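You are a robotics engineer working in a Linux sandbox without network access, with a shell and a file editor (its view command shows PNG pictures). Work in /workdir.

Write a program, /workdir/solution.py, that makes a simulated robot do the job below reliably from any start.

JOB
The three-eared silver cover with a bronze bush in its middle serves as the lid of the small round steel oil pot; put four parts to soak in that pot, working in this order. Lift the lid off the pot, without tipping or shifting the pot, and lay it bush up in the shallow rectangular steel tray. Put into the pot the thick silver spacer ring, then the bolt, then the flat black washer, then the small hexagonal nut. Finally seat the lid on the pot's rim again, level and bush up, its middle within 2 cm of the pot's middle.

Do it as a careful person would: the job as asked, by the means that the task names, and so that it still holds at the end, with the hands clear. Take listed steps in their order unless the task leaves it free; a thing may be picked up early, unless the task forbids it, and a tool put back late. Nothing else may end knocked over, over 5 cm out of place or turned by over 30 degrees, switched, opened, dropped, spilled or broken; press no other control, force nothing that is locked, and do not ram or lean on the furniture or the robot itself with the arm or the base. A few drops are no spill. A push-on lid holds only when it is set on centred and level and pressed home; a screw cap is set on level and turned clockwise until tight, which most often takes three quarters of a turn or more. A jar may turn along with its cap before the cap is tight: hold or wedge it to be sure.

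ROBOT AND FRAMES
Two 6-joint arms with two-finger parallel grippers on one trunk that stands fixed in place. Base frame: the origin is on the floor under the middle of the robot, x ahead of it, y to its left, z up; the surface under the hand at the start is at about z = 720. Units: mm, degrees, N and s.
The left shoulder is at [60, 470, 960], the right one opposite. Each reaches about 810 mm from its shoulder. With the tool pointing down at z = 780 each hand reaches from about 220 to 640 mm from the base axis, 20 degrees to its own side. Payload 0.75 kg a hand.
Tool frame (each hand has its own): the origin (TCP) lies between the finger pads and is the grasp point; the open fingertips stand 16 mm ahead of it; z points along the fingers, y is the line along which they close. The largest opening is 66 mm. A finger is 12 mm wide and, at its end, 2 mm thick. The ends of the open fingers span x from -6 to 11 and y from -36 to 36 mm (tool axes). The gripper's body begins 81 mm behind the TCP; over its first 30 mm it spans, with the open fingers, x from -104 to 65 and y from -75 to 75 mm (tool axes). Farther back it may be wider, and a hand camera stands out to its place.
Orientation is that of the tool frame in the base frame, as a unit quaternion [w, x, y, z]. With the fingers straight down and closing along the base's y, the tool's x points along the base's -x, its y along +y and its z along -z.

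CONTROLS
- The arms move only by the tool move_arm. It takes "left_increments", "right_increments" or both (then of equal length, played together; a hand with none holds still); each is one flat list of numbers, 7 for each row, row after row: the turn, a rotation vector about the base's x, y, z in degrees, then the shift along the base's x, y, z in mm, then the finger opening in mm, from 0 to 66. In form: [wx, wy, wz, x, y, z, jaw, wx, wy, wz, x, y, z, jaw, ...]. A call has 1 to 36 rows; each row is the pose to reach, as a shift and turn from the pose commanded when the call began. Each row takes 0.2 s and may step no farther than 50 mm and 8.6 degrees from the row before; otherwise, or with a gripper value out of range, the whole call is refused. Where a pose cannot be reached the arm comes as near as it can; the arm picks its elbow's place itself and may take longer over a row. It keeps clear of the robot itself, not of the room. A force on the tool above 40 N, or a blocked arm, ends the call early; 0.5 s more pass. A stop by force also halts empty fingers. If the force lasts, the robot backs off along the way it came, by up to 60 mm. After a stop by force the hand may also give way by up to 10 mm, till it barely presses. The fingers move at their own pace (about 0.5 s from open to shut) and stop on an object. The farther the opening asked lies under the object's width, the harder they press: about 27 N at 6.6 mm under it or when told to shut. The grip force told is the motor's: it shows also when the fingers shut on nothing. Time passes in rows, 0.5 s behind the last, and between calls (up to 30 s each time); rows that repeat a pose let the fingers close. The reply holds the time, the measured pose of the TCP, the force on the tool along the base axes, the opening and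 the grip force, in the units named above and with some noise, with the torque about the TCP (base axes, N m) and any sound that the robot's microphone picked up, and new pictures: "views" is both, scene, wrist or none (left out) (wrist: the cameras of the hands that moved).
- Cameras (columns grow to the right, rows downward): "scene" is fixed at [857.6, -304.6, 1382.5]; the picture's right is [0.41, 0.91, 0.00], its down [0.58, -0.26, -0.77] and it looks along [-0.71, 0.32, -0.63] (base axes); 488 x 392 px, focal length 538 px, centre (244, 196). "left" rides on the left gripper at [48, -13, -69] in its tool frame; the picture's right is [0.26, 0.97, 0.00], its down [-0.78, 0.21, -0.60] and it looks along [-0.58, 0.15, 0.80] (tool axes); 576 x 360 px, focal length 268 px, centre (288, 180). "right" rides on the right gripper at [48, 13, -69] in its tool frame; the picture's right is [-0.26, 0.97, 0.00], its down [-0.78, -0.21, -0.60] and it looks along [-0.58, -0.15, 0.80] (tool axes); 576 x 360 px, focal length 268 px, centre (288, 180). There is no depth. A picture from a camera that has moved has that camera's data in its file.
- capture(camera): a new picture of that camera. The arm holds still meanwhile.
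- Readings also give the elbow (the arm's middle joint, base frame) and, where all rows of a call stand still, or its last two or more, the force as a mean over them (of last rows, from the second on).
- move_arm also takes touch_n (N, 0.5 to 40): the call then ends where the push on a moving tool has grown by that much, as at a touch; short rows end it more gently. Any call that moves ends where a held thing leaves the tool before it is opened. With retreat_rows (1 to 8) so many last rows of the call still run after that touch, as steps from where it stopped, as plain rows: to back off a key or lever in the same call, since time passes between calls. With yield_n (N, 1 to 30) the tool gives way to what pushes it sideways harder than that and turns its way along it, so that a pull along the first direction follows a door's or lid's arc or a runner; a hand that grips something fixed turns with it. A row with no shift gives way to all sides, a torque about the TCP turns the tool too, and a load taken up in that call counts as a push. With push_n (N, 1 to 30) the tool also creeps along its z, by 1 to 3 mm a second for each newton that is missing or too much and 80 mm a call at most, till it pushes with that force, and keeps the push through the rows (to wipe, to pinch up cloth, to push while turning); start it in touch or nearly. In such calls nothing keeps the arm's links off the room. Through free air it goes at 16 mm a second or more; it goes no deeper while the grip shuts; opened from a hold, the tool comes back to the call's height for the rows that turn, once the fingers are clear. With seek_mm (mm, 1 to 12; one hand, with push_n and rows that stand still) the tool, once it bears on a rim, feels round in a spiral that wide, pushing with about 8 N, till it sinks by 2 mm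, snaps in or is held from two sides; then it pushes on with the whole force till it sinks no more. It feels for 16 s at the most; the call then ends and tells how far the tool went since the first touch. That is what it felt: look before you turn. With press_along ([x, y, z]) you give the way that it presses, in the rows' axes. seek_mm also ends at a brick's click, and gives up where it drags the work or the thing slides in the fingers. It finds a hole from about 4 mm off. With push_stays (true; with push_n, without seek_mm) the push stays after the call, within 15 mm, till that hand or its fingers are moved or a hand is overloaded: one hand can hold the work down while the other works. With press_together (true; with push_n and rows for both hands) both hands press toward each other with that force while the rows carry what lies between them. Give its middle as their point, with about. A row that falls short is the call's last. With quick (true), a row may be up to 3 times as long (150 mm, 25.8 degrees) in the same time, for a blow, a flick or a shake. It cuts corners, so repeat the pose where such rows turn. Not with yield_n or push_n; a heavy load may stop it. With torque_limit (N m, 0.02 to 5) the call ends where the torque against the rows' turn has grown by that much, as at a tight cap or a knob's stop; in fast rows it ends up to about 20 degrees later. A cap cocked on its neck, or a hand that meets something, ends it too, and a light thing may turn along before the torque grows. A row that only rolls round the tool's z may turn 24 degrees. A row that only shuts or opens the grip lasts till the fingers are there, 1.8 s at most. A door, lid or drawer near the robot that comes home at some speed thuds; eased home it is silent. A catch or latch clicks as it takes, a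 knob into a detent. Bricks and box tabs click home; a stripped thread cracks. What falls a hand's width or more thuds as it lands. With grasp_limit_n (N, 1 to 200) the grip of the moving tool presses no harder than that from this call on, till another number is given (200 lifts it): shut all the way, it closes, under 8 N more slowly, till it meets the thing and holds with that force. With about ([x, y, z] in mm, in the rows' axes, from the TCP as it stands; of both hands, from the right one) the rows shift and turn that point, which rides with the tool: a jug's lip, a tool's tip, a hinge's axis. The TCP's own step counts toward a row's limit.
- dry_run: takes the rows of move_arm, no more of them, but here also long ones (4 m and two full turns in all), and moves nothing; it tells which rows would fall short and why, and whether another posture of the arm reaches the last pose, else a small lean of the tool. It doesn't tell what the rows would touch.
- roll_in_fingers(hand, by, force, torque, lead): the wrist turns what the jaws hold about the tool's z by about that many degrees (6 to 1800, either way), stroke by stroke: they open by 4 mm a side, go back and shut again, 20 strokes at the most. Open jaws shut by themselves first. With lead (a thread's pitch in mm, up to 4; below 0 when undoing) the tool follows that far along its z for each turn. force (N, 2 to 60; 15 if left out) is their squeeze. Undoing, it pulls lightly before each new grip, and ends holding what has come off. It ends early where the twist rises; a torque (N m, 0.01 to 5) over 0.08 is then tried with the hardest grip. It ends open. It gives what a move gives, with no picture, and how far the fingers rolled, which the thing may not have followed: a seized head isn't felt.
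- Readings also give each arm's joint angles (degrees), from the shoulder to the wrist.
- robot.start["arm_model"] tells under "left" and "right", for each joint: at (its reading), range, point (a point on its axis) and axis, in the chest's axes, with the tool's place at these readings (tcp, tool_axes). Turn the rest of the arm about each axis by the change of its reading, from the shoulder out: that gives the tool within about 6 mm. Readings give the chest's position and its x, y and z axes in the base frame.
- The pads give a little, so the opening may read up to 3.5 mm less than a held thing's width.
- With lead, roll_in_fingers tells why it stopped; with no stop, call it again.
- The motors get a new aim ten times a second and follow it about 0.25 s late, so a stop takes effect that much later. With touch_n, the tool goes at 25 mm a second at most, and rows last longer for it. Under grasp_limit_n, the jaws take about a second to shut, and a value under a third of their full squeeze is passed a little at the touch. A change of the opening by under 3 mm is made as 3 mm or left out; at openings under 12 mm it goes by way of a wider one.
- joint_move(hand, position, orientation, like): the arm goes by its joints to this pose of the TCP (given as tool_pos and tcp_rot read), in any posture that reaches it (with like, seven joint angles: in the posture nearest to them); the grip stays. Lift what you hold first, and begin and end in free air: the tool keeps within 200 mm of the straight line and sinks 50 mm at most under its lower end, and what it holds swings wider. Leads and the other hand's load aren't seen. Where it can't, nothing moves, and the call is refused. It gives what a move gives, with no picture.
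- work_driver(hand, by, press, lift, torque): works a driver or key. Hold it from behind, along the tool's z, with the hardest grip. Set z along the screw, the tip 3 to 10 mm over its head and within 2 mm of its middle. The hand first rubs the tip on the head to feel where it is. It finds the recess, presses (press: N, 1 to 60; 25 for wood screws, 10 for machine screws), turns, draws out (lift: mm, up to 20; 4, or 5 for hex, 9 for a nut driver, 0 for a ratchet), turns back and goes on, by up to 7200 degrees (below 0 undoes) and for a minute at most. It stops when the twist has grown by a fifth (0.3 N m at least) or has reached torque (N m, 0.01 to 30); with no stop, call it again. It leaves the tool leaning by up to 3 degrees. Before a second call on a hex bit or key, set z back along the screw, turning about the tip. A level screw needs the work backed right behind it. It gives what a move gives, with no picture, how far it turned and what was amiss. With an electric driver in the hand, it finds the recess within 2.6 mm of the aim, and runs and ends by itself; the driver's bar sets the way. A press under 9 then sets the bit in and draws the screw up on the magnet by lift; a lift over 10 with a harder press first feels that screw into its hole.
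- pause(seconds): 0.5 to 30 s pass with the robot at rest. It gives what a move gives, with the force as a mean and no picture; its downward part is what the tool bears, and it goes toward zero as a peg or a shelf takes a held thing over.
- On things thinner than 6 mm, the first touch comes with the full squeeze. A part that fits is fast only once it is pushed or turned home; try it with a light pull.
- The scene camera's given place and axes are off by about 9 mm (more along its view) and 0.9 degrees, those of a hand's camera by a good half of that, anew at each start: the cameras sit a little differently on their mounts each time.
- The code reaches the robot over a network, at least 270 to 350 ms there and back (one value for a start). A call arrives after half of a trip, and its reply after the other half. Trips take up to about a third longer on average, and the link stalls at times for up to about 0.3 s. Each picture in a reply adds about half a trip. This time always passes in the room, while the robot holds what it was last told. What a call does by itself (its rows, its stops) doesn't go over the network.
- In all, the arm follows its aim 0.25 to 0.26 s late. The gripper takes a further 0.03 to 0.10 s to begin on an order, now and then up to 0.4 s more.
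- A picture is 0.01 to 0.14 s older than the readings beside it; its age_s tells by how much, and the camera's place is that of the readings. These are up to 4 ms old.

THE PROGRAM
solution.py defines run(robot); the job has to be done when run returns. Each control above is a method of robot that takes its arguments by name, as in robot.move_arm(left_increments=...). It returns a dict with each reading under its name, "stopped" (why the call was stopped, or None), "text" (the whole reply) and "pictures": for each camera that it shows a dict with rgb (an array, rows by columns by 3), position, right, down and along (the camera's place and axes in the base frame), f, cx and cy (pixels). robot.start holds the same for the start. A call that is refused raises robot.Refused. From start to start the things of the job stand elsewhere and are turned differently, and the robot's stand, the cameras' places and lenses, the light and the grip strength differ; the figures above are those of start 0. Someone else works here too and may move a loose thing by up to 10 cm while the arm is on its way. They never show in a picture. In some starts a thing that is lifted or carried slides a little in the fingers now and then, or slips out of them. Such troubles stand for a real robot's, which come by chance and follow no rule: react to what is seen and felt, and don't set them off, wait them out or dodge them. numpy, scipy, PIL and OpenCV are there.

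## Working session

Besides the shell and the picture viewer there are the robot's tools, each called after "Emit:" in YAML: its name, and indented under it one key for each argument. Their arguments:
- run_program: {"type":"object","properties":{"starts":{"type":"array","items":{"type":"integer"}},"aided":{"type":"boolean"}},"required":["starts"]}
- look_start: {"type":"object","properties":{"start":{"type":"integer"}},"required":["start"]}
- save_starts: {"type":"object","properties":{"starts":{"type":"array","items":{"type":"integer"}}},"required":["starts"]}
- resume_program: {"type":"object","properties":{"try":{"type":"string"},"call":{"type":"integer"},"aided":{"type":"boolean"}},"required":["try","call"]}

Start 0 reads:
time_s: 0.0
left_tool_pos: [347.7, 65.3, 988.9]
left_tcp_rot: [-0.004, 0.001, 1.0, 0.005]
left_force: [-0.4, 0.2, 0.4]
left_ft_torque: [0.0, 0.0, 0.0]
left_gripper_width: 65.9
left_gripper_force: 0.1
left_joint angles: [54.6, 29.4, 0.0, 61.3, 0.1, 90.1, 54.4]
left_elbow: [176.0, 308.3, 1192.1]
right_tool_pos: [368.6, -197.7, 1006.4]
right_tcp_rot: [-0.004, 0.0, 1.0, -0.004]
right_force: [0.3, 0.1, -0.1]
right_ft_torque: [-0.05, 0.02, 0.04]
right_gripper_width: 65.9
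right_gripper_force: 0.0
right_joint angles: [41.5, 11.1, 0.0, 85.9, 0.0, 83.6, 41.4]
right_elbow: [147.1, -393.0, 1243.0]
chest position: [-0.0, 0.1, 960.0]
chest axes: [[1.0, -0.0002, 0.0], [0.0002, 1.0, 0.0], [0.0, 0.0, 1.0]]
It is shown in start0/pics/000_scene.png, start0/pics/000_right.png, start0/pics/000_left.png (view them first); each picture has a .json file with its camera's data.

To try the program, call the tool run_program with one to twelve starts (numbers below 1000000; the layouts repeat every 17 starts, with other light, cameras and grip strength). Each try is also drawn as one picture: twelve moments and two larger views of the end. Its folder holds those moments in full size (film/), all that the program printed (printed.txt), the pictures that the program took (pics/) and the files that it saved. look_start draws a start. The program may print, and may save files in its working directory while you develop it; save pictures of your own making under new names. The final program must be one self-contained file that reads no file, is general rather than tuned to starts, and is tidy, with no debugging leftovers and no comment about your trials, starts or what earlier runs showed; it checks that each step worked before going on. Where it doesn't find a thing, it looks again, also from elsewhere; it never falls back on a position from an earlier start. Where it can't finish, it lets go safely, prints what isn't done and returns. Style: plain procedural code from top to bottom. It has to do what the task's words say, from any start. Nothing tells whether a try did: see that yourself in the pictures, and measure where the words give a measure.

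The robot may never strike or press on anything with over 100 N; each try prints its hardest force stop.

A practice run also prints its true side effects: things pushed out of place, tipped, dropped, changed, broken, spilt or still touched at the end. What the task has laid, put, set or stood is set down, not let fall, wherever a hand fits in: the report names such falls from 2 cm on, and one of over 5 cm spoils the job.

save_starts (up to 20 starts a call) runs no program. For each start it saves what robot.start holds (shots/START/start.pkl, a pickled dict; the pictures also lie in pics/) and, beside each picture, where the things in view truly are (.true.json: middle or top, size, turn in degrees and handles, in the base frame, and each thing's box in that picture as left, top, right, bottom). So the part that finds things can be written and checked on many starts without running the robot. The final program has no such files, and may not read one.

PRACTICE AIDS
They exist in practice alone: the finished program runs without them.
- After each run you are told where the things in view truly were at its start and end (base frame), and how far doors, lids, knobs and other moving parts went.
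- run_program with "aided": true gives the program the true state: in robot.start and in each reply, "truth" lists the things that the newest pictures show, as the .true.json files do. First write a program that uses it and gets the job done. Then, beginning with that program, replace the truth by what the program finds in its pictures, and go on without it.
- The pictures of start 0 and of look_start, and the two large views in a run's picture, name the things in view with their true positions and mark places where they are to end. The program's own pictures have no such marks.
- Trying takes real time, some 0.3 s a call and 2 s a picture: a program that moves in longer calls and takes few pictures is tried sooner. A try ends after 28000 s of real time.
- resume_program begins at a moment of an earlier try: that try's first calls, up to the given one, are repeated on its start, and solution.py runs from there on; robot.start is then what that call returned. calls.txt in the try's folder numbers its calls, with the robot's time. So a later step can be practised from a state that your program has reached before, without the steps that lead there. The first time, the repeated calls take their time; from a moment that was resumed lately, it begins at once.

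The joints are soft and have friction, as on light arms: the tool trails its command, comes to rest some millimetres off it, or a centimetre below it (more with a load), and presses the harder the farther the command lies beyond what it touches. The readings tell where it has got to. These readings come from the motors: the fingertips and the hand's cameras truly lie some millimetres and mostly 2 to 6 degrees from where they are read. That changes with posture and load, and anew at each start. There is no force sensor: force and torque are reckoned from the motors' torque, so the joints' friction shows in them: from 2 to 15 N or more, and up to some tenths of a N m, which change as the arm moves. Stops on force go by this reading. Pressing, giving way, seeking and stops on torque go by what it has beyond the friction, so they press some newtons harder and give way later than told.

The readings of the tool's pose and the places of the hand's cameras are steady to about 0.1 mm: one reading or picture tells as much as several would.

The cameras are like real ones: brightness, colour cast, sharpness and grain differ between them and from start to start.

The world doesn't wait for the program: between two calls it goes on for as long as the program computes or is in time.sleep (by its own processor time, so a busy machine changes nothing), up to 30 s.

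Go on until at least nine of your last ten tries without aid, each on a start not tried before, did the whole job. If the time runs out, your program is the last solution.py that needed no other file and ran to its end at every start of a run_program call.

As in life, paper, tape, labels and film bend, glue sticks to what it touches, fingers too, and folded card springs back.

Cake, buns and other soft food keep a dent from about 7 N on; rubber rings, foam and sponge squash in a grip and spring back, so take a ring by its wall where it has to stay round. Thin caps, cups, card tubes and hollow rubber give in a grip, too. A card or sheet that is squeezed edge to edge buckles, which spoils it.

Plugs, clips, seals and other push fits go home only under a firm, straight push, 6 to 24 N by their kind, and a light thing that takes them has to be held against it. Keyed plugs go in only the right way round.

```bash
cd /workdir; ls -laR . | head -50; cat start0/pics/*.json; nproc; python3 -V
```

```text
.:
total 16
drwxr-xr-x  4 agent agent 4096 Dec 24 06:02 .
drwxr-xr-x 22 root  root  4096 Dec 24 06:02 ..
drwxr-xr-x  2 agent agent 4096 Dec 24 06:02 pics
drwxr-xr-x  3 agent agent 4096 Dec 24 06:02 start0

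./pics:
total 8
drwxr-xr-x 2 agent agent 4096 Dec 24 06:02 .
drwxr-xr-x 4 agent agent 4096 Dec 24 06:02 ..

./start0:
total 12
drwxr-xr-x 3 agent agent 4096 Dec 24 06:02 .
drwxr-xr-x 4 agent agent 4096 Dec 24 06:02 ..
drwxr-xr-x 2 agent agent 4096 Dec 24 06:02 pics

./start0/pics:
total 872
drwxr-xr-x 2 agent agent   4096 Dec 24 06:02 .
drwxr-xr-x 3 agent agent   4096 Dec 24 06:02 ..
-rw-r--r-- 1 agent agent    193 Jan  1  1970 000_left.json
-rw-r--r-- 1 agent agent 268597 Jan  1  1970 000_left.png
-rw-r--r-- 1 agent agent    196 Jan  1  1970 000_right.json
-rw-r--r-- 1 agent agent 335336 Jan  1  1970 000_right.png
-rw-r--r-- 1 agent agent    193 Jan  1  1970 000_scene.json
-rw-r--r-- 1 agent agent 264913 Jan  1  1970 000_scene.png
{"position": [300.4, 52.6, 1058.1], "right": [-0.2551, 0.9669, 0.0118], "down": [0.7802, 0.1986, 0.593], "along": [0.5711, 0.1604, -0.8051], "f": 268.4, "cx": 288.0, "cy": 180.0, "age_s": 0.11}{"position": [321.5, -185.1, 1075.0], "right": [0.255, 0.9669, -0.0099], "down": [0.7799, -0.1996, 0.5932], "along": [0.5716, -0.159, -0.805], "f": 268.4, "cx": 288.0, "cy": 180.0, "age_s": 0.097}{"position": [857.6, -304.6, 1382.5], "right": [0.4106, 0.9118, 0.0], "down": [0.5773, -0.26, -0.774], "along": [-0.7057, 0.3178, -0.6332], "f": 538.5, "cx": 244.0, "cy": 196.0, "age_s": 0.116}2
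Python 3.13.15
```

View /workdir/start0/pics/000_scene.png

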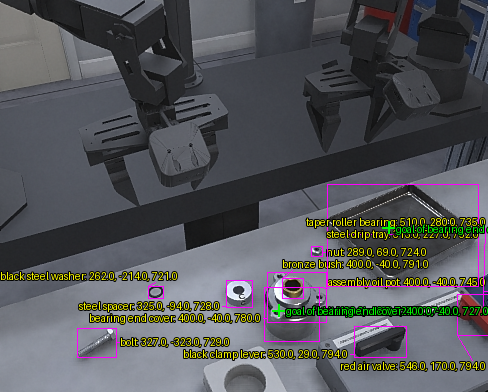

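View /workdir/start0/pics/000_right.png

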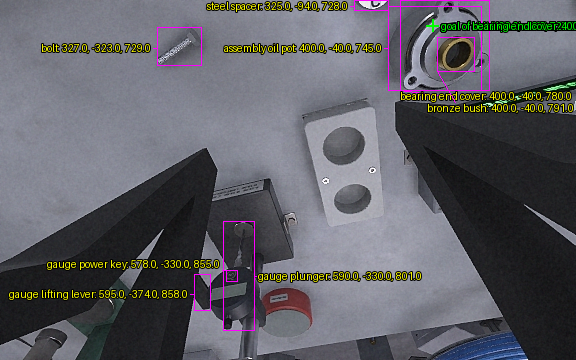

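View /workdir/start0/pics/000_left.png

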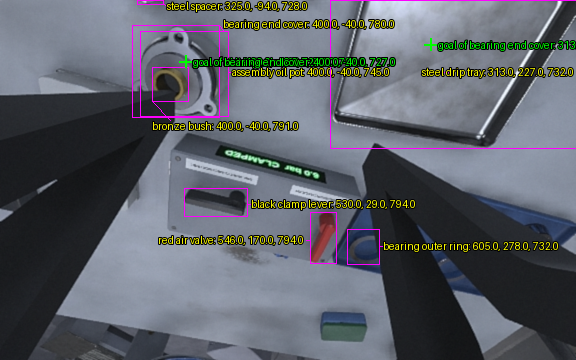

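Emit:
save_starts:
  starts: [0,1,2,3,4,5,6,7,8,9,10,11,12,13,14,15,16]

```text
shots/0: start.pkl, pics/000_scene.true.json, pics/000_right.true.json, pics/000_left.true.json
shots/1: start.pkl, pics/000_scene.true.json, pics/000_right.true.json, pics/000_left.true.json
shots/2: start.pkl, pics/000_scene.true.json, pics/000_right.true.json, pics/000_left.true.json
shots/3: start.pkl, pics/000_scene.true.json, pics/000_right.true.json, pics/000_left.true.json
shots/4: start.pkl, pics/000_scene.true.json, pics/000_right.true.json, pics/000_left.true.json
shots/5: start.pkl, pics/000_scene.true.json, pics/000_right.true.json, pics/000_left.true.json
shots/6: start.pkl, pics/000_scene.true.json, pics/000_right.true.json, pics/000_left.true.json
shots/7: start.pkl, pics/000_scene.true.json, pics/000_right.true.json, pics/000_left.true.json
shots/8: start.pkl, pics/000_scene.true.json, pics/000_right.true.json, pics/000_left.true.json
shots/9: start.pkl, pics/000_scene.true.json, pics/000_right.true.json, pics/000_left.true.json
shots/10: start.pkl, pics/000_scene.true.json, pics/000_right.true.json, pics/000_left.true.json
shots/11: start.pkl, pics/000_scene.true.json, pics/000_right.true.json, pics/000_left.true.json
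shots/12: start.pkl, pics/000_scene.true.json, pics/000_right.true.json, pics/000_left.true.json
shots/13: start.pkl, pics/000_scene.true.json, pics/000_right.true.json, pics/000_left.true.json
shots/14: start.pkl, pics/000_scene.true.json, pics/000_right.true.json, pics/000_left.true.json
shots/15: start.pkl, pics/000_scene.true.json, pics/000_right.true.json, pics/000_left.true.json
shots/16: start.pkl, pics/000_scene.true.json, pics/000_right.true.json, pics/000_left.true.json
```

```bash
cd /workdir; ls -R shots/0; cat shots/0/pics/000_scene.true.json; echo; python3 -c "
import pickle
s=pickle.load(open('shots/0/start.pkl','rb'))
for k,v in s.items():
    if k=='pictures':
        for c,p in v.items(): print(c,{a:(b if a!='rgb' else b.shape) for a,b in p.items()})
    else: print(k,v)
"
```

```text
shots/0:
pics
start.pkl

shots/0/pics:
000_left.json
000_left.png
000_left.true.json
000_right.json
000_right.png
000_right.true.json
000_scene.json
000_scene.png
000_scene.true.json
{"time_s": 0.0, "things": [{"name": "bearing end cover", "centre": [400.0, -40.0, 780.0], "size": [84.0, 84.0, 20.0], "yaw": -90.0, "tilt": 0, "foot_top_z": [770.0, 790.0], "box": [267, 272, 326, 322]}, {"name": "steel drip tray", "top": [313.0, 227.0, 723.0], "size": [158.0, 198.0], "yaw": 7.0}, {"name": "steel spacer", "centre": [325.0, -94.0, 728.0], "size": [42.0, 42.0, 16.0], "yaw": 87.0, "tilt": 0, "foot_top_z": [720.0, 736.0], "box": [226, 280, 252, 307]}, {"name": "assembly oil pot", "centre": [400.0, -40.0, 745.0], "size": [80.0, 80.0, 50.0], "yaw": -90.0, "tilt": 0, "foot_top_z": [720.0, 770.0], "box": [264, 287, 319, 341]}, {"name": "bolt", "centre": [327.0, -323.0, 729.0], "size": [58.0, 20.0, 17.0], "yaw": -76.0, "tilt": 0, "foot_top_z": [720.0, 737.0], "box": [77, 328, 116, 357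]}, {"name": "black steel washer", "centre": [262.0, -214.0, 721.0], "size": [25.0, 25.0, 3.0], "yaw": 49.0, "tilt": 0, "foot_top_z": [720.0, 723.0], "box": [148, 286, 163, 298]}, {"name": "nut", "centre": [289.0, 69.0, 724.0], "size": [19.0, 16.0, 8.0], "yaw": -73.0, "tilt": 0, "foot_top_z": [720.0, 728.0], "box": [311, 246, 322, 256]}, {"name": "bronze bush", "centre": [400.0, -40.0, 791.0], "moves": "slides", "axis": [0.0, 0.0, -1.0], "now": 0.0, "shut_open": [0.0, 11.0], "box": [282, 278, 303, 298]}, {"name": "black clamp lever", "centre": [530.0, 29.0, 794.0], "handles": [[530.0, 9.0, 799.0]], "moves": "turns", "axis": [0.0, 0.0, 1.0], "pivot": [530.0, 45.0, 775.0], "now": 0.0, "shut_open": [0.0, 90.0], "box": [354, 326, 406, 357]}, {"name": "gauge power key", "centre": [578.0, -330.0, 855.0], "handles": [[576.0, -330.0, 855.0]], "moves": "slides", "axis": [1.0, 0.0, 0.0], "now": -0.0, "shut_open": [0.0, 2.0]}, {"name": "red air valve", "centre": [546.0, 170.0, 794.0], "handles": [[566.0, 170.0, 799.0]], "moves": "turns", "axis": [0.0, 0.0, 1.0], "pivot": [530.0, 170.0, 775.0], "now": 90.0, "shut_open": [0.0, 90.0], "box": [457, 294, 488, 335]}, {"name": "steel drip tray", "centre": [313.0, 227.0, 732.0], "size": [170.0, 210.0, 25.0], "yaw": 7.0, "tilt": 0, "foot_top_z": [720.0, 745.0], "box": [327, 184, 478, 286]}, {"name": "gauge lifting lever", "centre": [595.0, -374.0, 858.0], "handles": [[568.0, -378.0, 858.0]], "moves": "turns", "axis": [0.0, 1.0, 0.0], "pivot": [620.0, -356.0, 858.0], "now": -0.0, "shut_open": [0.0, 60.0]}, {"name": "gauge plunger", "centre": [590.0, -330.0, 801.0], "moves": "slides", "axis": [0.0, 0.0, 1.0], "now": -0.0, "shut_open": [0.0, 37.0]}, {"name": "taper roller bearing", "centre": [510.0, 280.0, 735.0], "size": [55.0, 55.0, 22.0], "yaw":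 0.0, "tilt": 0, "foot_top_z": [724.0, 746.0], "box": [483, 291, 488, 308]}, {"name": "bearing outer ring", "centre": [605.0, 278.0, 732.0], "size": [69.0, 66.0, 16.0], "yaw": -90.0, "tilt": 0, "foot_top_z": [724.0, 740.0]}]}
stopped None
text time_s: 0.0
left_tool_pos: [347.7, 65.3, 988.9]
left_tcp_rot: [-0.004, 0.001, 1.0, 0.005]
left_force: [-0.4, 0.2, 0.4]
left_ft_torque: [0.0, 0.0, 0.0]
left_gripper_width: 65.9
left_gripper_force: 0.1
left_joint angles: [54.6, 29.4, 0.0, 61.3, 0.1, 90.1, 54.4]
left_elbow: [176.0, 308.3, 1192.1]
right_tool_pos: [368.6, -197.7, 1006.4]
right_tcp_rot: [-0.004, 0.0, 1.0, -0.004]
right_force: [0.3, 0.1, -0.1]
right_ft_torque: [-0.05, 0.02, 0.04]
right_gripper_width: 65.9
right_gripper_force: 0.0
right_joint angles: [41.5, 11.1, 0.0, 85.9, 0.0, 83.6, 41.4]
right_elbow: [147.1, -393.0, 1243.0]
chest position: [-0.0, 0.1, 960.0]
chest axes: [[1.0, -0.0002, 0.0], [0.0002, 1.0, 0.0], [0.0, 0.0, 1.0]]
time_s 0.0
left_tool_pos [347.7, 65.3, 988.9]
left_tcp_rot [-0.004, 0.001, 1.0, 0.005]
left_force [-0.4, 0.2, 0.4]
left_ft_torque [0.0, 0.0, 0.0]
left_gripper_width 65.9
left_gripper_force 0.1
left_joint angles [54.6, 29.4, 0.0, 61.3, 0.1, 90.1, 54.4]
left_elbow [176.0, 308.3, 1192.1]
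right_tool_pos [368.6, -197.7, 1006.4]
right_tcp_rot [-0.004, 0.0, 1.0, -0.004]
right_force [0.3, 0.1, -0.1]
right_ft_torque [-0.05, 0.02, 0.04]
right_gripper_width 65.9
right_gripper_force 0.0
right_joint angles [41.5, 11.1, 0.0, 85.9, 0.0, 83.6, 41.4]
right_elbow [147.1, -393.0, 1243.0]
chest position [-0.0, 0.1, 960.0]
chest axes [[1.0, -0.0002, 0.0], [0.0002, 1.0, 0.0], [0.0, 0.0, 1.0]]
scene {'position': array([ 857.6, -304.6, 1382.5]), 'right': array([0.4106, 0.9118, 0.    ]), 'down': array([ 0.5773, -0.26  , -0.774 ]), 'along': array([-0.7057,  0.3178, -0.6332]), 'f': 538.5, 'cx': 244.0, 'cy': 196.0, 'age_s': 0.116, 'rgb': (392, 488, 3)}
right {'position': array([ 321.5, -185.1, 1075. ]), 'right': array([ 0.255 ,  0.9669, -0.0099]), 'down': array([ 0.7799, -0.1996,  0.5932]), 'along': array([ 0.5716, -0.159 , -0.805 ]), 'f': 268.4, 'cx': 288.0, 'cy': 180.0, 'age_s': 0.097, 'rgb': (360, 576, 3)}
left {'position': array([ 300.4,   52.6, 1058.1]), 'right': array([-0.2551,  0.9669,  0.0118]), 'down': array([0.7802, 0.1986, 0.593 ]), 'along': array([ 0.5711,  0.1604, -0.8051]), 'f': 268.4, 'cx': 288.0, 'cy': 180.0, 'age_s': 0.11, 'rgb': (360, 576, 3)}
arm_model {'left': {'at': [54.56, 29.4, 0.0, 61.29, 0.06, 90.08, 54.41], 'range': [[-175.0, 175.0], [-104.0, 70.0], [0.0, 0.0], [2.0, 178.0], [-175.0, 175.0], [-105.0, 126.0], [-175.0, 175.0]], 'point': [[60.0, 470.0, -48.1], [60.0, 470.0, 0.0], [60.0, 470.0, 0.0], [175.5, 307.8, 232.1], [291.4, 144.8, 229.7], [349.4, 63.3, 228.5], [348.5, 64.4, 123.8]], 'axis': [[0.0, 0.0, -1.0], [0.8147, 0.5798, 0.0], [0.0, 0.0, 0.0], [0.8147, 0.5798, 0.0], [-0.5798, 0.8147, 0.012], [0.8147, 0.5798, -0.0011], [0.0087, -0.0103, 0.9999]], 'slides': [False, False, False, False, False, False, False], 'tcp': [347.7, 65.4, 28.8], 'tool_axes':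 [[-1.0, 0.0019, 0.0079], [0.0019, 0.9999, 0.0103], [-0.0079, 0.0103, -0.9999]]}, 'right': {'at': [41.46, 11.12, 0.0, 85.93, -0.04, 83.62, 41.41], 'range': [[-175.0, 175.0], [-104.0, 70.0], [0.0, 0.0], [2.0, 178.0], [-175.0, 175.0], [-105.0, 126.0], [-175.0, 175.0]], 'point': [[60.0, -470.0, -48.0], [60.0, -470.0, 0.0], [60.0, -470.0, 0.0], [147.1, -393.0, 282.9], [295.9, -261.6, 258.3], [370.3, -195.9, 246.0], [369.4, -196.8, 141.3]], 'axis': [[0.0, 0.0, 1.0], [-0.6621, 0.7494, 0.0], [0.0, 0.0, 0.0], [-0.6621, 0.7494, 0.0], [0.7437, 0.6571, -0.1228], [-0.6622, 0.7493, -0.0008], [-0.0083, -0.0084, -0.9999]], 'slides': [False, False, False, False, False, False, False], 'tcp': [368.7, -197.5, 46.3], 'tool_axes': [[-1.0, -0.0001, 0.0075], [-0.0001, 1.0, -0.0084], [-0.0075, -0.0084, -0.9999]]}}
```

```bash
cd /workdir; cat > summ.py <<'E'
import json,pickle,sys,os
names=['bearing end cover','assembly oil pot','steel drip tray','steel spacer','bolt','black steel washer','nut','bronze bush']
for s in sorted(map(int,os.listdir('shots'))):
    T={}
    for c in ['scene','left','right']:
        for t in json.load(open(f'shots/{s}/pics/000_{c}.true.json'))['things']:
            if 'centre' in t:
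                T.setdefault(t['name'],t); 
                if 'box' in t: T[t['name']].setdefault('seen',[]).append(c[0])
    st=pickle.load(open(f'shots/{s}/start.pkl','rb'))
    print(s,st['left_tool_pos'],st['right_tool_pos'],st['chest position'],st['chest axes'][0], st['pictures']['scene']['position'],st['pictures']['scene']['along'],st['pictures']['scene']['f'],st['pictures']['left']['f'],st['pictures']['right']['f'])
    for n in names:
        t=T.get(n)
        print('   ',n,None if t is None else (t['centre'],t.get('size'),t.get('yaw'),t.get('seen')))
    print('    others',[(n,t['centre']) for n,t in T.items() if n not in names])
E
python3 summ.py
python3 -c "
from PIL import Image
for c,(w,h) in dict(scene=(488,392)).items():
  for k in range(2):
    im=Image.new('RGB',(w*3,h*3))
    for i in range(9):
        s=k*9+i
        if s<17: im.paste(Image.open(f'shots/{s}/pics/000_{c}.png'),(i%3*w,i//3*h))
    im.save(f'm_{c}{k}.png')
"
```

```text
0 [347.7, 65.3, 988.9] [368.6, -197.7, 1006.4] [-0.0, 0.1, 960.0] [1.0, -0.0002, 0.0] [ 857.6 -304.6 1382.5] [-0.7057  0.3178 -0.6332] 538.5 268.4 268.4
    bearing end cover ([400.0, -40.0, 780.0], [84.0, 84.0, 20.0], -90.0, ['s', 'l', 'r'])
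    assembly oil pot ([400.0, -40.0, 745.0], [80.0, 80.0, 50.0], -90.0, ['s', 'l', 'r'])
    steel drip tray ([313.0, 227.0, 732.0], [170.0, 210.0, 25.0], 7.0, ['s', 'l'])
    steel spacer ([325.0, -94.0, 728.0], [42.0, 42.0, 16.0], 87.0, ['s', 'l', 'r'])
    bolt ([327.0, -323.0, 729.0], [58.0, 20.0, 17.0], -76.0, ['s', 'r'])
    black steel washer ([262.0, -214.0, 721.0], [25.0, 25.0, 3.0], 49.0, ['s'])
    nut ([289.0, 69.0, 724.0], [19.0, 16.0, 8.0], -73.0, ['s'])
    bronze bush ([400.0, -40.0, 791.0], None, None, ['s', 'l', 'r'])
    others [('black clamp lever', [530.0, 29.0, 794.0]), ('gauge power key', [578.0, -330.0, 855.0]), ('red air valve', [546.0, 170.0, 794.0]), ('gauge lifting lever', [595.0, -374.0, 858.0]), ('gauge plunger', [590.0, -330.0, 801.0]), ('taper roller bearing', [510.0, 280.0, 735.0]), ('bearing outer ring', [605.0, 278.0, 732.0])]
1 [331.4, 124.9, 1037.4] [262.3, -124.6, 1071.7] [0.0, -0.0, 959.8] [1.0, -0.0002, 0.0] [ 848.   229.9 1490.9] [-0.6483 -0.2556 -0.7172] 538.5 268.4 268.4
    bearing end cover ([402.0, 0.0, 780.0], [84.0, 84.0, 20.0], -90.0, ['s', 'l', 'r'])
    assembly oil pot ([402.0, 0.0, 745.0], [80.0, 80.0, 50.0], -90.0, ['s', 'l', 'r'])
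    steel drip tray ([328.0, 231.0, 732.0], [170.0, 210.0, 25.0], -79.0, ['s', 'l', 'r'])
    steel spacer ([365.0, -167.0, 728.0], [42.0, 42.0, 16.0], -29.0, ['s', 'l', 'r'])
    bolt ([472.0, -226.0, 729.0], [58.0, 20.0, 17.0], 64.0, ['s', 'l', 'r'])
    black steel washer ([251.0, -107.0, 721.0], [25.0, 25.0, 3.0], 11.0, ['s', 'r'])
    nut ([270.0, -3.0, 724.0], [19.0, 16.0, 8.0], 90.0, ['s', 'r'])
    bronze bush ([402.0, 0.0, 791.0], None, None, ['s', 'l'])
    others [('red air valve', [596.0, 120.0, 794.0]), ('black clamp lever', [580.0, -21.0, 794.0]), ('taper roller bearing', [512.0, 320.0, 735.0])]
2 [335.1, 114.5, 997.8] [322.3, -146.1, 1030.8] [-0.1, 0.0, 960.1] [1.0, -0.0002, 0.0] [ 736.   -74.6 1551.4] [-0.5766  0.047  -0.8157] 528.0 268.4 268.4
    bearing end cover ([347.0, 0.0, 780.0], [84.0, 84.0, 20.0], -90.0, ['s', 'l', 'r'])
    assembly oil pot ([347.0, 0.0, 745.0], [80.0, 80.0, 50.0], -90.0, ['s', 'l', 'r'])
    steel drip tray ([287.0, 180.0, 732.0], [170.0, 210.0, 25.0], -90.0, ['s', 'l', 'r'])
    steel spacer ([464.0, -62.0, 728.0], [42.0, 42.0, 16.0], 50.0, ['s', 'l', 'r'])
    bolt ([394.0, -272.0, 729.0], [58.0, 20.0, 17.0], -15.0, ['s', 'r'])
    black steel washer ([261.0, 1.0, 721.0], [25.0, 25.0, 3.0], -18.0, ['s'])
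    nut ([303.0, -68.0, 724.0], [19.0, 16.0, 8.0], -39.0, ['s', 'r'])
    bronze bush ([347.0, 0.0, 791.0], None, None, ['s', 'l', 'r'])
    others [('red air valve', [546.0, 120.0, 794.0]), ('black clamp lever', [530.0, -21.0, 794.0]), ('taper roller bearing', [457.0, 320.0, 735.0]), ('gauge power key', [578.0, -380.0, 855.0]), ('bearing outer ring', [552.0, 318.0, 732.0]), ('gauge plunger', [590.0, -380.0, 801.0])]
3 [346.5, 70.9, 978.4] [388.1, -300.8, 980.0] [0.0, 0.0, 960.0] [1.0, -0.0002, 0.0] [ 950.4  -19.7 1861.1] [-0.5638 -0.0085 -0.8258] 538.5 268.4 268.4
    bearing end cover ([400.0, -36.0, 780.0], [84.0, 84.0, 20.0], -90.0, ['s', 'l', 'r'])
    assembly oil pot ([400.0, -36.0, 745.0], [80.0, 80.0, 50.0], -90.0, ['s', 'l', 'r'])
    steel drip tray ([318.0, 213.0, 732.0], [170.0, 210.0, 25.0], -111.0, ['s', 'l'])
    steel spacer ([402.0, -171.0, 728.0], [42.0, 42.0, 16.0], 169.0, ['s', 'l', 'r'])
    bolt ([398.0, -274.0, 729.0], [58.0, 20.0, 17.0], -95.0, ['s', 'r'])
    black steel washer ([322.0, -136.0, 721.0], [25.0, 25.0, 3.0], -79.0, ['s'])
    nut ([282.0, 3.0, 724.0], [19.0, 16.0, 8.0], 22.0, ['s'])
    bronze bush ([400.0, -36.0, 791.0], None, None, ['s', 'l'])
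    others [('gauge power key', [578.0, -380.0, 855.0]), ('gauge lifting lever', [595.0, -424.0, 858.0]), ('black clamp lever', [530.0, -21.0, 794.0]), ('red air valve', [546.0, 120.0, 794.0]), ('gauge plunger', [590.0, -380.0, 801.0]), ('taper roller bearing', [510.0, 284.0, 735.0])]
4 [288.3, 34.4, 1040.6] [407.8, -401.4, 1062.2] [-0.0, 0.2, 960.0] [1.0, -0.0002, 0.0] [ 762.7 -502.3 1408.1] [-0.6069  0.465  -0.6446] 538.5 268.4 268.4
    bearing end cover ([400.0, -86.0, 780.0], [84.0, 84.0, 20.0], -90.0, ['s', 'l'])
    assembly oil pot ([400.0, -86.0, 745.0], [80.0, 80.0, 50.0], -90.0, ['s', 'l'])
    steel drip tray ([288.0, 150.0, 732.0], [170.0, 210.0, 25.0], -55.0, ['s', 'l'])
    steel spacer ([369.0, -196.0, 728.0], [42.0, 42.0, 16.0], 71.0, ['s', 'l'])
    bolt ([249.0, -168.0, 729.0], [58.0, 20.0, 17.0], -143.0, ['s'])
    black steel washer ([326.0, -128.0, 721.0], [25.0, 25.0, 3.0], 158.0, ['s', 'l'])
    nut ([313.0, -186.0, 724.0], [19.0, 16.0, 8.0], -35.0, ['s', 'l'])
    bronze bush ([400.0, -86.0, 791.0], None, None, ['s'])
    others [('gauge power key', [578.0, -430.0, 855.0]), ('gauge lifting lever', [595.0, -474.0, 858.0]), ('gauge plunger', [590.0, -430.0, 801.0]), ('red air valve', [546.0, 70.0, 794.0]), ('black clamp lever', [530.0, -71.0, 794.0]), ('taper roller bearing', [510.0, 234.0, 735.0])]
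5 [352.0, 39.5, 998.3] [383.2, -337.9, 1041.5] [-0.0, -0.0, 959.9] [1.0, 0.0, 0.0] [ 716.9 -315.3 1480.9] [-0.5684  0.3022 -0.7653] 537.3 268.4 268.4
    bearing end cover ([400.0, -50.0, 780.0], [84.0, 84.0, 20.0], -90.0, ['s', 'l', 'r'])
    assembly oil pot ([400.0, -50.0, 745.0], [80.0, 80.0, 50.0], -90.0, ['s', 'l', 'r'])
    steel drip tray ([413.0, 115.0, 732.0], [170.0, 210.0, 25.0], 90.0, ['s', 'l'])
    steel spacer ([337.0, -269.0, 728.0], [42.0, 42.0, 16.0], -81.0, ['s'])
    bolt ([269.0, -332.0, 729.0], [58.0, 20.0, 17.0], 179.0, ['s'])
    black steel washer ([256.0, -268.0, 721.0], [25.0, 25.0, 3.0], -46.0, ['s'])
    nut ([309.0, -67.0, 724.0], [19.0, 16.0, 8.0], -131.0, ['s'])
    bronze bush ([400.0, -50.0, 791.0], None, None, ['s', 'l'])
    others [('gauge power key', [628.0, -430.0, 855.0]), ('red air valve', [596.0, 70.0, 794.0]), ('black clamp lever', [580.0, -71.0, 794.0]), ('gauge lifting lever', [645.0, -474.0, 858.0]), ('gauge plunger', [640.0, -430.0, 801.0]), ('taper roller bearing', [510.0, 270.0, 735.0]), ('bearing outer ring', [605.0, 268.0, 732.0])]
6 [386.5, 160.0, 983.4] [353.7, -223.9, 1040.5] [0.1, 0.1, 959.8] [1.0, -0.0002, 0.0] [ 873.1  874.  1567.2] [-0.5055 -0.6359 -0.5832] 538.5 268.4 268.4
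    bearing end cover ([400.0, -25.0, 780.0], [84.0, 84.0, 20.0], -90.0, ['s', 'l', 'r'])
    assembly oil pot ([400.0, -25.0, 745.0], [80.0, 80.0, 50.0], -90.0, ['s', 'l', 'r'])
    steel drip tray ([312.0, 297.0, 732.0], [170.0, 210.0, 25.0], -155.0, ['s', 'l'])
    steel spacer ([338.0, -146.0, 728.0], [42.0, 42.0, 16.0], -140.0, ['s', 'r'])
    bolt ([381.0, -338.0, 729.0], [58.0, 20.0, 17.0], 72.0, ['s', 'r'])
    black steel washer ([268.0, -85.0, 721.0], [25.0, 25.0, 3.0], 139.0, ['s'])
    nut ([356.0, 40.0, 724.0], [19.0, 16.0, 8.0], 79.0, ['s'])
    bronze bush ([400.0, -25.0, 791.0], None, None, ['s', 'l', 'r'])
    others [('red air valve', [546.0, 120.0, 794.0]), ('black clamp lever', [530.0, -21.0, 794.0]), ('taper roller bearing', [510.0, 295.0, 735.0]), ('gauge power key', [578.0, -380.0, 855.0]), ('bearing outer ring', [605.0, 293.0, 732.0]), ('gauge lifting lever', [595.0, -424.0, 858.0])]
7 [287.6, 38.8, 1084.1] [402.3, -299.9, 985.1] [0.0, -0.0, 960.0] [1.0, -0.0002, 0.0] [ 371.   663.9 1330.8] [-0.2403 -0.7534 -0.6121] 487.7 268.4 268.4
    bearing end cover ([328.0, 0.0, 780.0], [84.0, 84.0, 20.0], -90.0, ['s', 'l'])
    assembly oil pot ([328.0, 0.0, 745.0], [80.0, 80.0, 50.0], -90.0, ['s', 'l'])
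    steel drip tray ([261.0, 190.0, 732.0], [170.0, 210.0, 25.0], 3.0, ['s', 'l'])
    steel spacer ([402.0, -217.0, 728.0], [42.0, 42.0, 16.0], -142.0, ['s', 'l', 'r'])
    bolt ([233.0, -226.0, 729.0], [58.0, 20.0, 17.0], -119.0, ['s'])
    black steel washer ([290.0, -188.0, 721.0], [25.0, 25.0, 3.0], -60.0, ['s', 'l'])
    nut ([266.0, -97.0, 724.0], [19.0, 16.0, 8.0], 9.0, ['s'])
    bronze bush ([328.0, 0.0, 791.0], None, None, ['s', 'l'])
    others [('gauge power key', [578.0, -380.0, 855.0]), ('gauge lifting lever', [595.0, -424.0, 858.0]), ('gauge plunger', [590.0, -380.0, 801.0]), ('black clamp lever', [530.0, -21.0, 794.0]), ('red air valve', [546.0, 120.0, 794.0])]
8 [384.7, 245.3, 1004.5] [335.7, -112.6, 1027.7] [-0.1, 0.1, 959.8] [1.0, 0.0, 0.0] [ 898.6 -297.  1753.1] [-0.5335  0.3362 -0.7761] 538.5 268.4 268.4
    bearing end cover ([334.0, 50.0, 780.0], [84.0, 84.0, 20.0], -90.0, ['s', 'r'])
    assembly oil pot ([334.0, 50.0, 745.0], [80.0, 80.0, 50.0], -90.0, ['s', 'r'])
    steel drip tray ([274.0, 230.0, 732.0], [170.0, 210.0, 25.0], -90.0, ['s', 'l', 'r'])
    steel spacer ([315.0, -75.0, 728.0], [42.0, 42.0, 16.0], -29.0, ['s', 'r'])
    bolt ([365.0, -169.0, 729.0], [58.0, 20.0, 17.0], 144.0, ['s', 'r'])
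    black steel washer None
    nut ([256.0, 112.0, 724.0], [19.0, 16.0, 8.0], -119.0, ['s'])
    bronze bush ([334.0, 50.0, 791.0], None, None, ['s', 'r'])
    others [('red air valve', [546.0, 170.0, 794.0]), ('taper roller bearing', [444.0, 370.0, 735.0]), ('black clamp lever', [530.0, 29.0, 794.0]), ('bearing outer ring', [539.0, 368.0, 732.0]), ('gauge power key', [578.0, -330.0, 855.0]), ('blue parts tray', [494.0, 490.0, 729.0])]
9 [353.0, 26.6, 991.1] [399.2, -320.2, 1071.1] [-0.0, 0.0, 960.0] [1.0, 0.0, 0.0] [ 879.5  111.1 1350.8] [-0.7514 -0.2464 -0.6121] 482.5 268.4 268.4
    bearing end cover ([400.0, -61.0, 780.0], [84.0, 84.0, 20.0], -90.0, ['s', 'l'])
    assembly oil pot ([400.0, -61.0, 745.0], [80.0, 80.0, 50.0], -90.0, ['s', 'l'])
    steel drip tray ([290.0, 119.0, 732.0], [170.0, 210.0, 25.0], -109.0, ['s', 'l'])
    steel spacer ([353.0, -157.0, 728.0], [42.0, 42.0, 16.0], 48.0, ['s'])
    bolt ([379.0, -245.0, 729.0], [58.0, 20.0, 17.0], 67.0, ['s'])
    black steel washer ([280.0, -286.0, 721.0], [25.0, 25.0, 3.0], 22.0, ['s'])
    nut ([275.0, -97.0, 724.0], [19.0, 16.0, 8.0], -141.0, ['s'])
    bronze bush ([400.0, -61.0, 791.0], None, None, ['s', 'l'])
    others [('black clamp lever', [530.0, -21.0, 794.0]), ('gauge power key', [578.0, -380.0, 855.0]), ('red air valve', [546.0, 120.0, 794.0]), ('gauge lifting lever', [595.0, -424.0, 858.0]), ('gauge plunger', [590.0, -380.0, 801.0]), ('bearing outer ring', [605.0, 257.0, 732.0]), ('taper roller bearing', [510.0, 339.0, 735.0])]
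10 [387.2, 158.3, 983.3] [330.4, -127.4, 1028.9] [-0.0, 0.1, 959.7] [1.0, 0.0, 0.0] [ 989.8  336.3 1812.6] [-0.533  -0.2603 -0.8051] 538.5 268.4 268.4
    bearing end cover ([490.0, 50.0, 780.0], [84.0, 84.0, 20.0], -90.0, ['s', 'l'])
    assembly oil pot ([490.0, 50.0, 745.0], [80.0, 80.0, 50.0], -90.0, ['s', 'l'])
    steel drip tray ([419.0, 252.0, 732.0], [170.0, 210.0, 25.0], -88.0, ['s', 'l', 'r'])
    steel spacer ([357.0, -92.0, 728.0], [42.0, 42.0, 16.0], 5.0, ['s', 'r'])
    bolt ([412.0, -280.0, 729.0], [58.0, 20.0, 17.0], 12.0, ['s', 'r'])
    black steel washer ([354.0, -2.0, 721.0], [25.0, 25.0, 3.0], 162.0, ['s', 'r'])
    nut ([387.0, 76.0, 724.0], [19.0, 16.0, 8.0], -100.0, ['s', 'l', 'r'])
    bronze bush ([490.0, 50.0, 791.0], None, None, ['s'])
    others [('red air valve', [696.0, 170.0, 794.0]), ('black clamp lever', [680.0, 29.0, 794.0]), ('taper roller bearing', [600.0, 370.0, 735.0]), ('plugs drawer', [486.0, 230.0, 597.0]), ('bearing outer ring', [695.0, 368.0, 732.0])]
11 [349.7, 56.5, 1028.2] [352.8, -224.6, 1037.5] [-0.2, 0.0, 960.1] [1.0, -0.0002, 0.0] [ 762.1  288.3 1567.3] [-0.5017 -0.2484 -0.8286] 538.5 268.4 268.4
    bearing end cover ([500.0, -50.0, 780.0], [84.0, 84.0, 20.0], -90.0, ['s', 'l', 'r'])
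    assembly oil pot ([500.0, -50.0, 745.0], [80.0, 80.0, 50.0], -90.0, ['s', 'l', 'r'])
    steel drip tray ([397.0, 263.0, 732.0], [170.0, 210.0, 25.0], 13.0, ['s', 'l'])
    steel spacer ([398.0, -234.0, 728.0], [42.0, 42.0, 16.0], 93.0, ['s', 'l', 'r'])
    bolt ([456.0, -214.0, 729.0], [58.0, 20.0, 17.0], 67.0, ['s', 'l', 'r'])
    black steel washer ([367.0, -134.0, 721.0], [25.0, 25.0, 3.0], -46.0, ['s', 'l', 'r'])
    nut ([435.0, -96.0, 724.0], [19.0, 16.0, 8.0], -105.0, ['s', 'l', 'r'])
    bronze bush ([500.0, -50.0, 791.0], None, None, ['s', 'l'])
    others [('black clamp lever', [630.0, -21.0, 794.0]), ('red air valve', [646.0, 120.0, 794.0]), ('gauge power key', [678.0, -380.0, 855.0]), ('gauge lifting lever', [695.0, -424.0, 858.0]), ('gauge plunger', [690.0, -380.0, 801.0])]
12 [284.0, 58.4, 1079.1] [435.7, -281.2, 1010.2] [-0.2, -0.1, 959.9] [1.0, -0.0002, 0.0] [ 875.6  302.9 1450.2] [-0.6768 -0.3369 -0.6546] 473.9 268.4 268.4
    bearing end cover ([400.0, -50.0, 780.0], [84.0, 84.0, 20.0], -90.0, ['s', 'l'])
    assembly oil pot ([400.0, -50.0, 745.0], [80.0, 80.0, 50.0], -90.0, ['s', 'l'])
    steel drip tray ([320.0, 248.0, 732.0], [170.0, 210.0, 25.0], 173.0, ['s', 'l'])
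    steel spacer ([529.0, -179.0, 728.0], [42.0, 42.0, 16.0], 159.0, ['s', 'r'])
    bolt ([283.0, -133.0, 729.0], [58.0, 20.0, 17.0], -47.0, ['s', 'l'])
    black steel washer ([255.0, -244.0, 721.0], [25.0, 25.0, 3.0], -4.0, ['s'])
    nut ([334.0, -131.0, 724.0], [19.0, 16.0, 8.0], -124.0, ['s', 'l'])
    bronze bush ([400.0, -50.0, 791.0], None, None, ['s', 'l'])
    others [('gauge power key', [628.0, -430.0, 855.0]), ('gauge lifting lever', [645.0, -474.0, 858.0]), ('gauge plunger', [640.0, -430.0, 801.0]), ('black clamp lever', [580.0, -71.0, 794.0]), ('red air valve', [596.0, 70.0, 794.0])]
13 [410.5, 256.5, 992.7] [339.4, -100.1, 1011.7] [-0.0, 0.1, 960.1] [1.0, 0.0002, 0.0] [ 960.   555.6 1283.2] [-0.6406 -0.5326 -0.5531] 473.5 268.4 268.4
    bearing end cover ([529.0, 34.0, 780.0], [84.0, 84.0, 20.0], -135.0, ['s', 'l', 'r'])
    assembly oil pot ([529.0, 34.0, 745.0], [80.0, 80.0, 50.0], -135.0, ['s', 'l', 'r'])
    steel drip tray ([558.0, 227.0, 732.0], [170.0, 210.0, 25.0], 56.0, ['s', 'l', 'r'])
    steel spacer ([407.0, -95.0, 728.0], [42.0, 42.0, 16.0], -144.0, ['s', 'r'])
    bolt ([342.0, -153.0, 729.0], [58.0, 20.0, 17.0], -102.0, ['s', 'r'])
    black steel washer ([411.0, 15.0, 721.0], [25.0, 25.0, 3.0], -48.0, ['s', 'r'])
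    nut ([450.0, 129.0, 724.0], [19.0, 16.0, 8.0], -81.0, ['s', 'l', 'r'])
    bronze bush ([529.0, 34.0, 791.0], None, None, ['s', 'l', 'r'])
    others [('gauge power key', [423.0, -324.0, 855.0]), ('gauge lifting lever', [404.0, -367.0, 858.0]), ('gauge plunger', [431.0, -332.0, 801.0]), ('black clamp lever', [643.0, -36.0, 794.0]), ('bolts drawer', [294.0, -110.0, 597.0]), ('red air valve', [753.0, 53.0, 794.0])]
14 [333.5, 118.9, 1017.1] [310.2, -170.6, 1056.6] [0.1, 0.1, 960.0] [1.0, -0.0002, 0.0] [ 845.   178.7 1480.4] [-0.6291 -0.2362 -0.7405] 538.5 268.4 268.4
    bearing end cover ([450.0, -22.0, 780.0], [84.0, 84.0, 20.0], -90.0, ['s', 'l', 'r'])
    assembly oil pot ([450.0, -22.0, 745.0], [80.0, 80.0, 50.0], -90.0, ['s', 'l', 'r'])
    steel drip tray ([383.0, 197.0, 732.0], [170.0, 210.0, 25.0], 173.0, ['s', 'l', 'r'])
    steel spacer ([436.0, -144.0, 728.0], [42.0, 42.0, 16.0], 81.0, ['s', 'l', 'r'])
    bolt ([393.0, -325.0, 729.0], [58.0, 20.0, 17.0], -93.0, ['s', 'r'])
    black steel washer ([302.0, -43.0, 721.0], [25.0, 25.0, 3.0], -176.0, ['s'])
    nut ([254.0, 81.0, 724.0], [19.0, 16.0, 8.0], -111.0, ['s'])
    bronze bush ([450.0, -22.0, 791.0], None, None, ['s'])
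    others [('red air valve', [596.0, 70.0, 794.0]), ('black clamp lever', [580.0, -71.0, 794.0]), ('taper roller bearing', [560.0, 298.0, 735.0])]
15 [279.0, 79.1, 1065.8] [369.0, -197.3, 1036.5] [-0.1, -0.2, 959.8] [1.0, -0.0002, 0.0] [ 576.2  447.3 1389.3] [-0.4639 -0.5389 -0.7032] 538.5 268.4 268.4
    bearing end cover ([350.0, 0.0, 780.0], [84.0, 84.0, 20.0], -90.0, ['s', 'l', 'r'])
    assembly oil pot ([350.0, 0.0, 745.0], [80.0, 80.0, 50.0], -90.0, ['s', 'l', 'r'])
    steel drip tray ([347.0, 146.0, 732.0], [170.0, 210.0, 25.0], 89.0, ['s', 'l', 'r'])
    steel spacer ([354.0, -89.0, 728.0], [42.0, 42.0, 16.0], 14.0, ['s', 'l', 'r'])
    bolt ([292.0, -258.0, 729.0], [58.0, 20.0, 17.0], -140.0, ['s', 'l'])
    black steel washer ([255.0, -137.0, 721.0], [25.0, 25.0, 3.0], 156.0, ['s'])
    nut ([285.0, -25.0, 724.0], [19.0, 16.0, 8.0], 177.0, ['s', 'l'])
    bronze bush ([350.0, 0.0, 791.0], None, None, ['s', 'l'])
    others [('gauge power key', [578.0, -380.0, 855.0]), ('black clamp lever', [530.0, -21.0, 794.0]), ('gauge plunger', [590.0, -380.0, 801.0]), ('red air valve', [546.0, 120.0, 794.0]), ('taper roller bearing', [460.0, 320.0, 735.0])]
16 [326.6, 137.8, 991.7] [267.9, -111.7, 1074.7] [-0.1, 0.1, 960.1] [1.0, 0.0, 0.0] [1021.  -178.6 1477.3] [-0.6574  0.2939 -0.6939] 538.5 268.4 268.4
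    bearing end cover ([545.0, -21.0, 780.0], [84.0, 84.0, 20.0], -135.0, ['s', 'r'])
    assembly oil pot ([545.0, -21.0, 745.0], [80.0, 80.0, 50.0], -135.0, ['s', 'r'])
    steel drip tray ([620.0, 227.0, 732.0], [170.0, 210.0, 25.0], -119.0, ['s', 'l', 'r'])
    steel spacer ([520.0, -113.0, 728.0], [42.0, 42.0, 16.0], -149.0, ['s', 'r'])
    bolt ([344.0, -211.0, 729.0], [58.0, 20.0, 17.0], -67.0, ['s', 'r'])
    black steel washer ([437.0, -44.0, 721.0], [25.0, 25.0, 3.0], -119.0, ['s', 'l', 'r'])
    nut ([361.0, 66.0, 724.0], [19.0, 16.0, 8.0], -87.0, ['s', 'l', 'r'])
    bronze bush ([545.0, -21.0, 791.0], None, None, ['s', 'r'])
    others [('gauge lifting lever', [404.0, -438.0, 858.0]), ('gauge plunger', [431.0, -403.0, 801.0]), ('black clamp lever', [643.0, -106.0, 794.0])]
```

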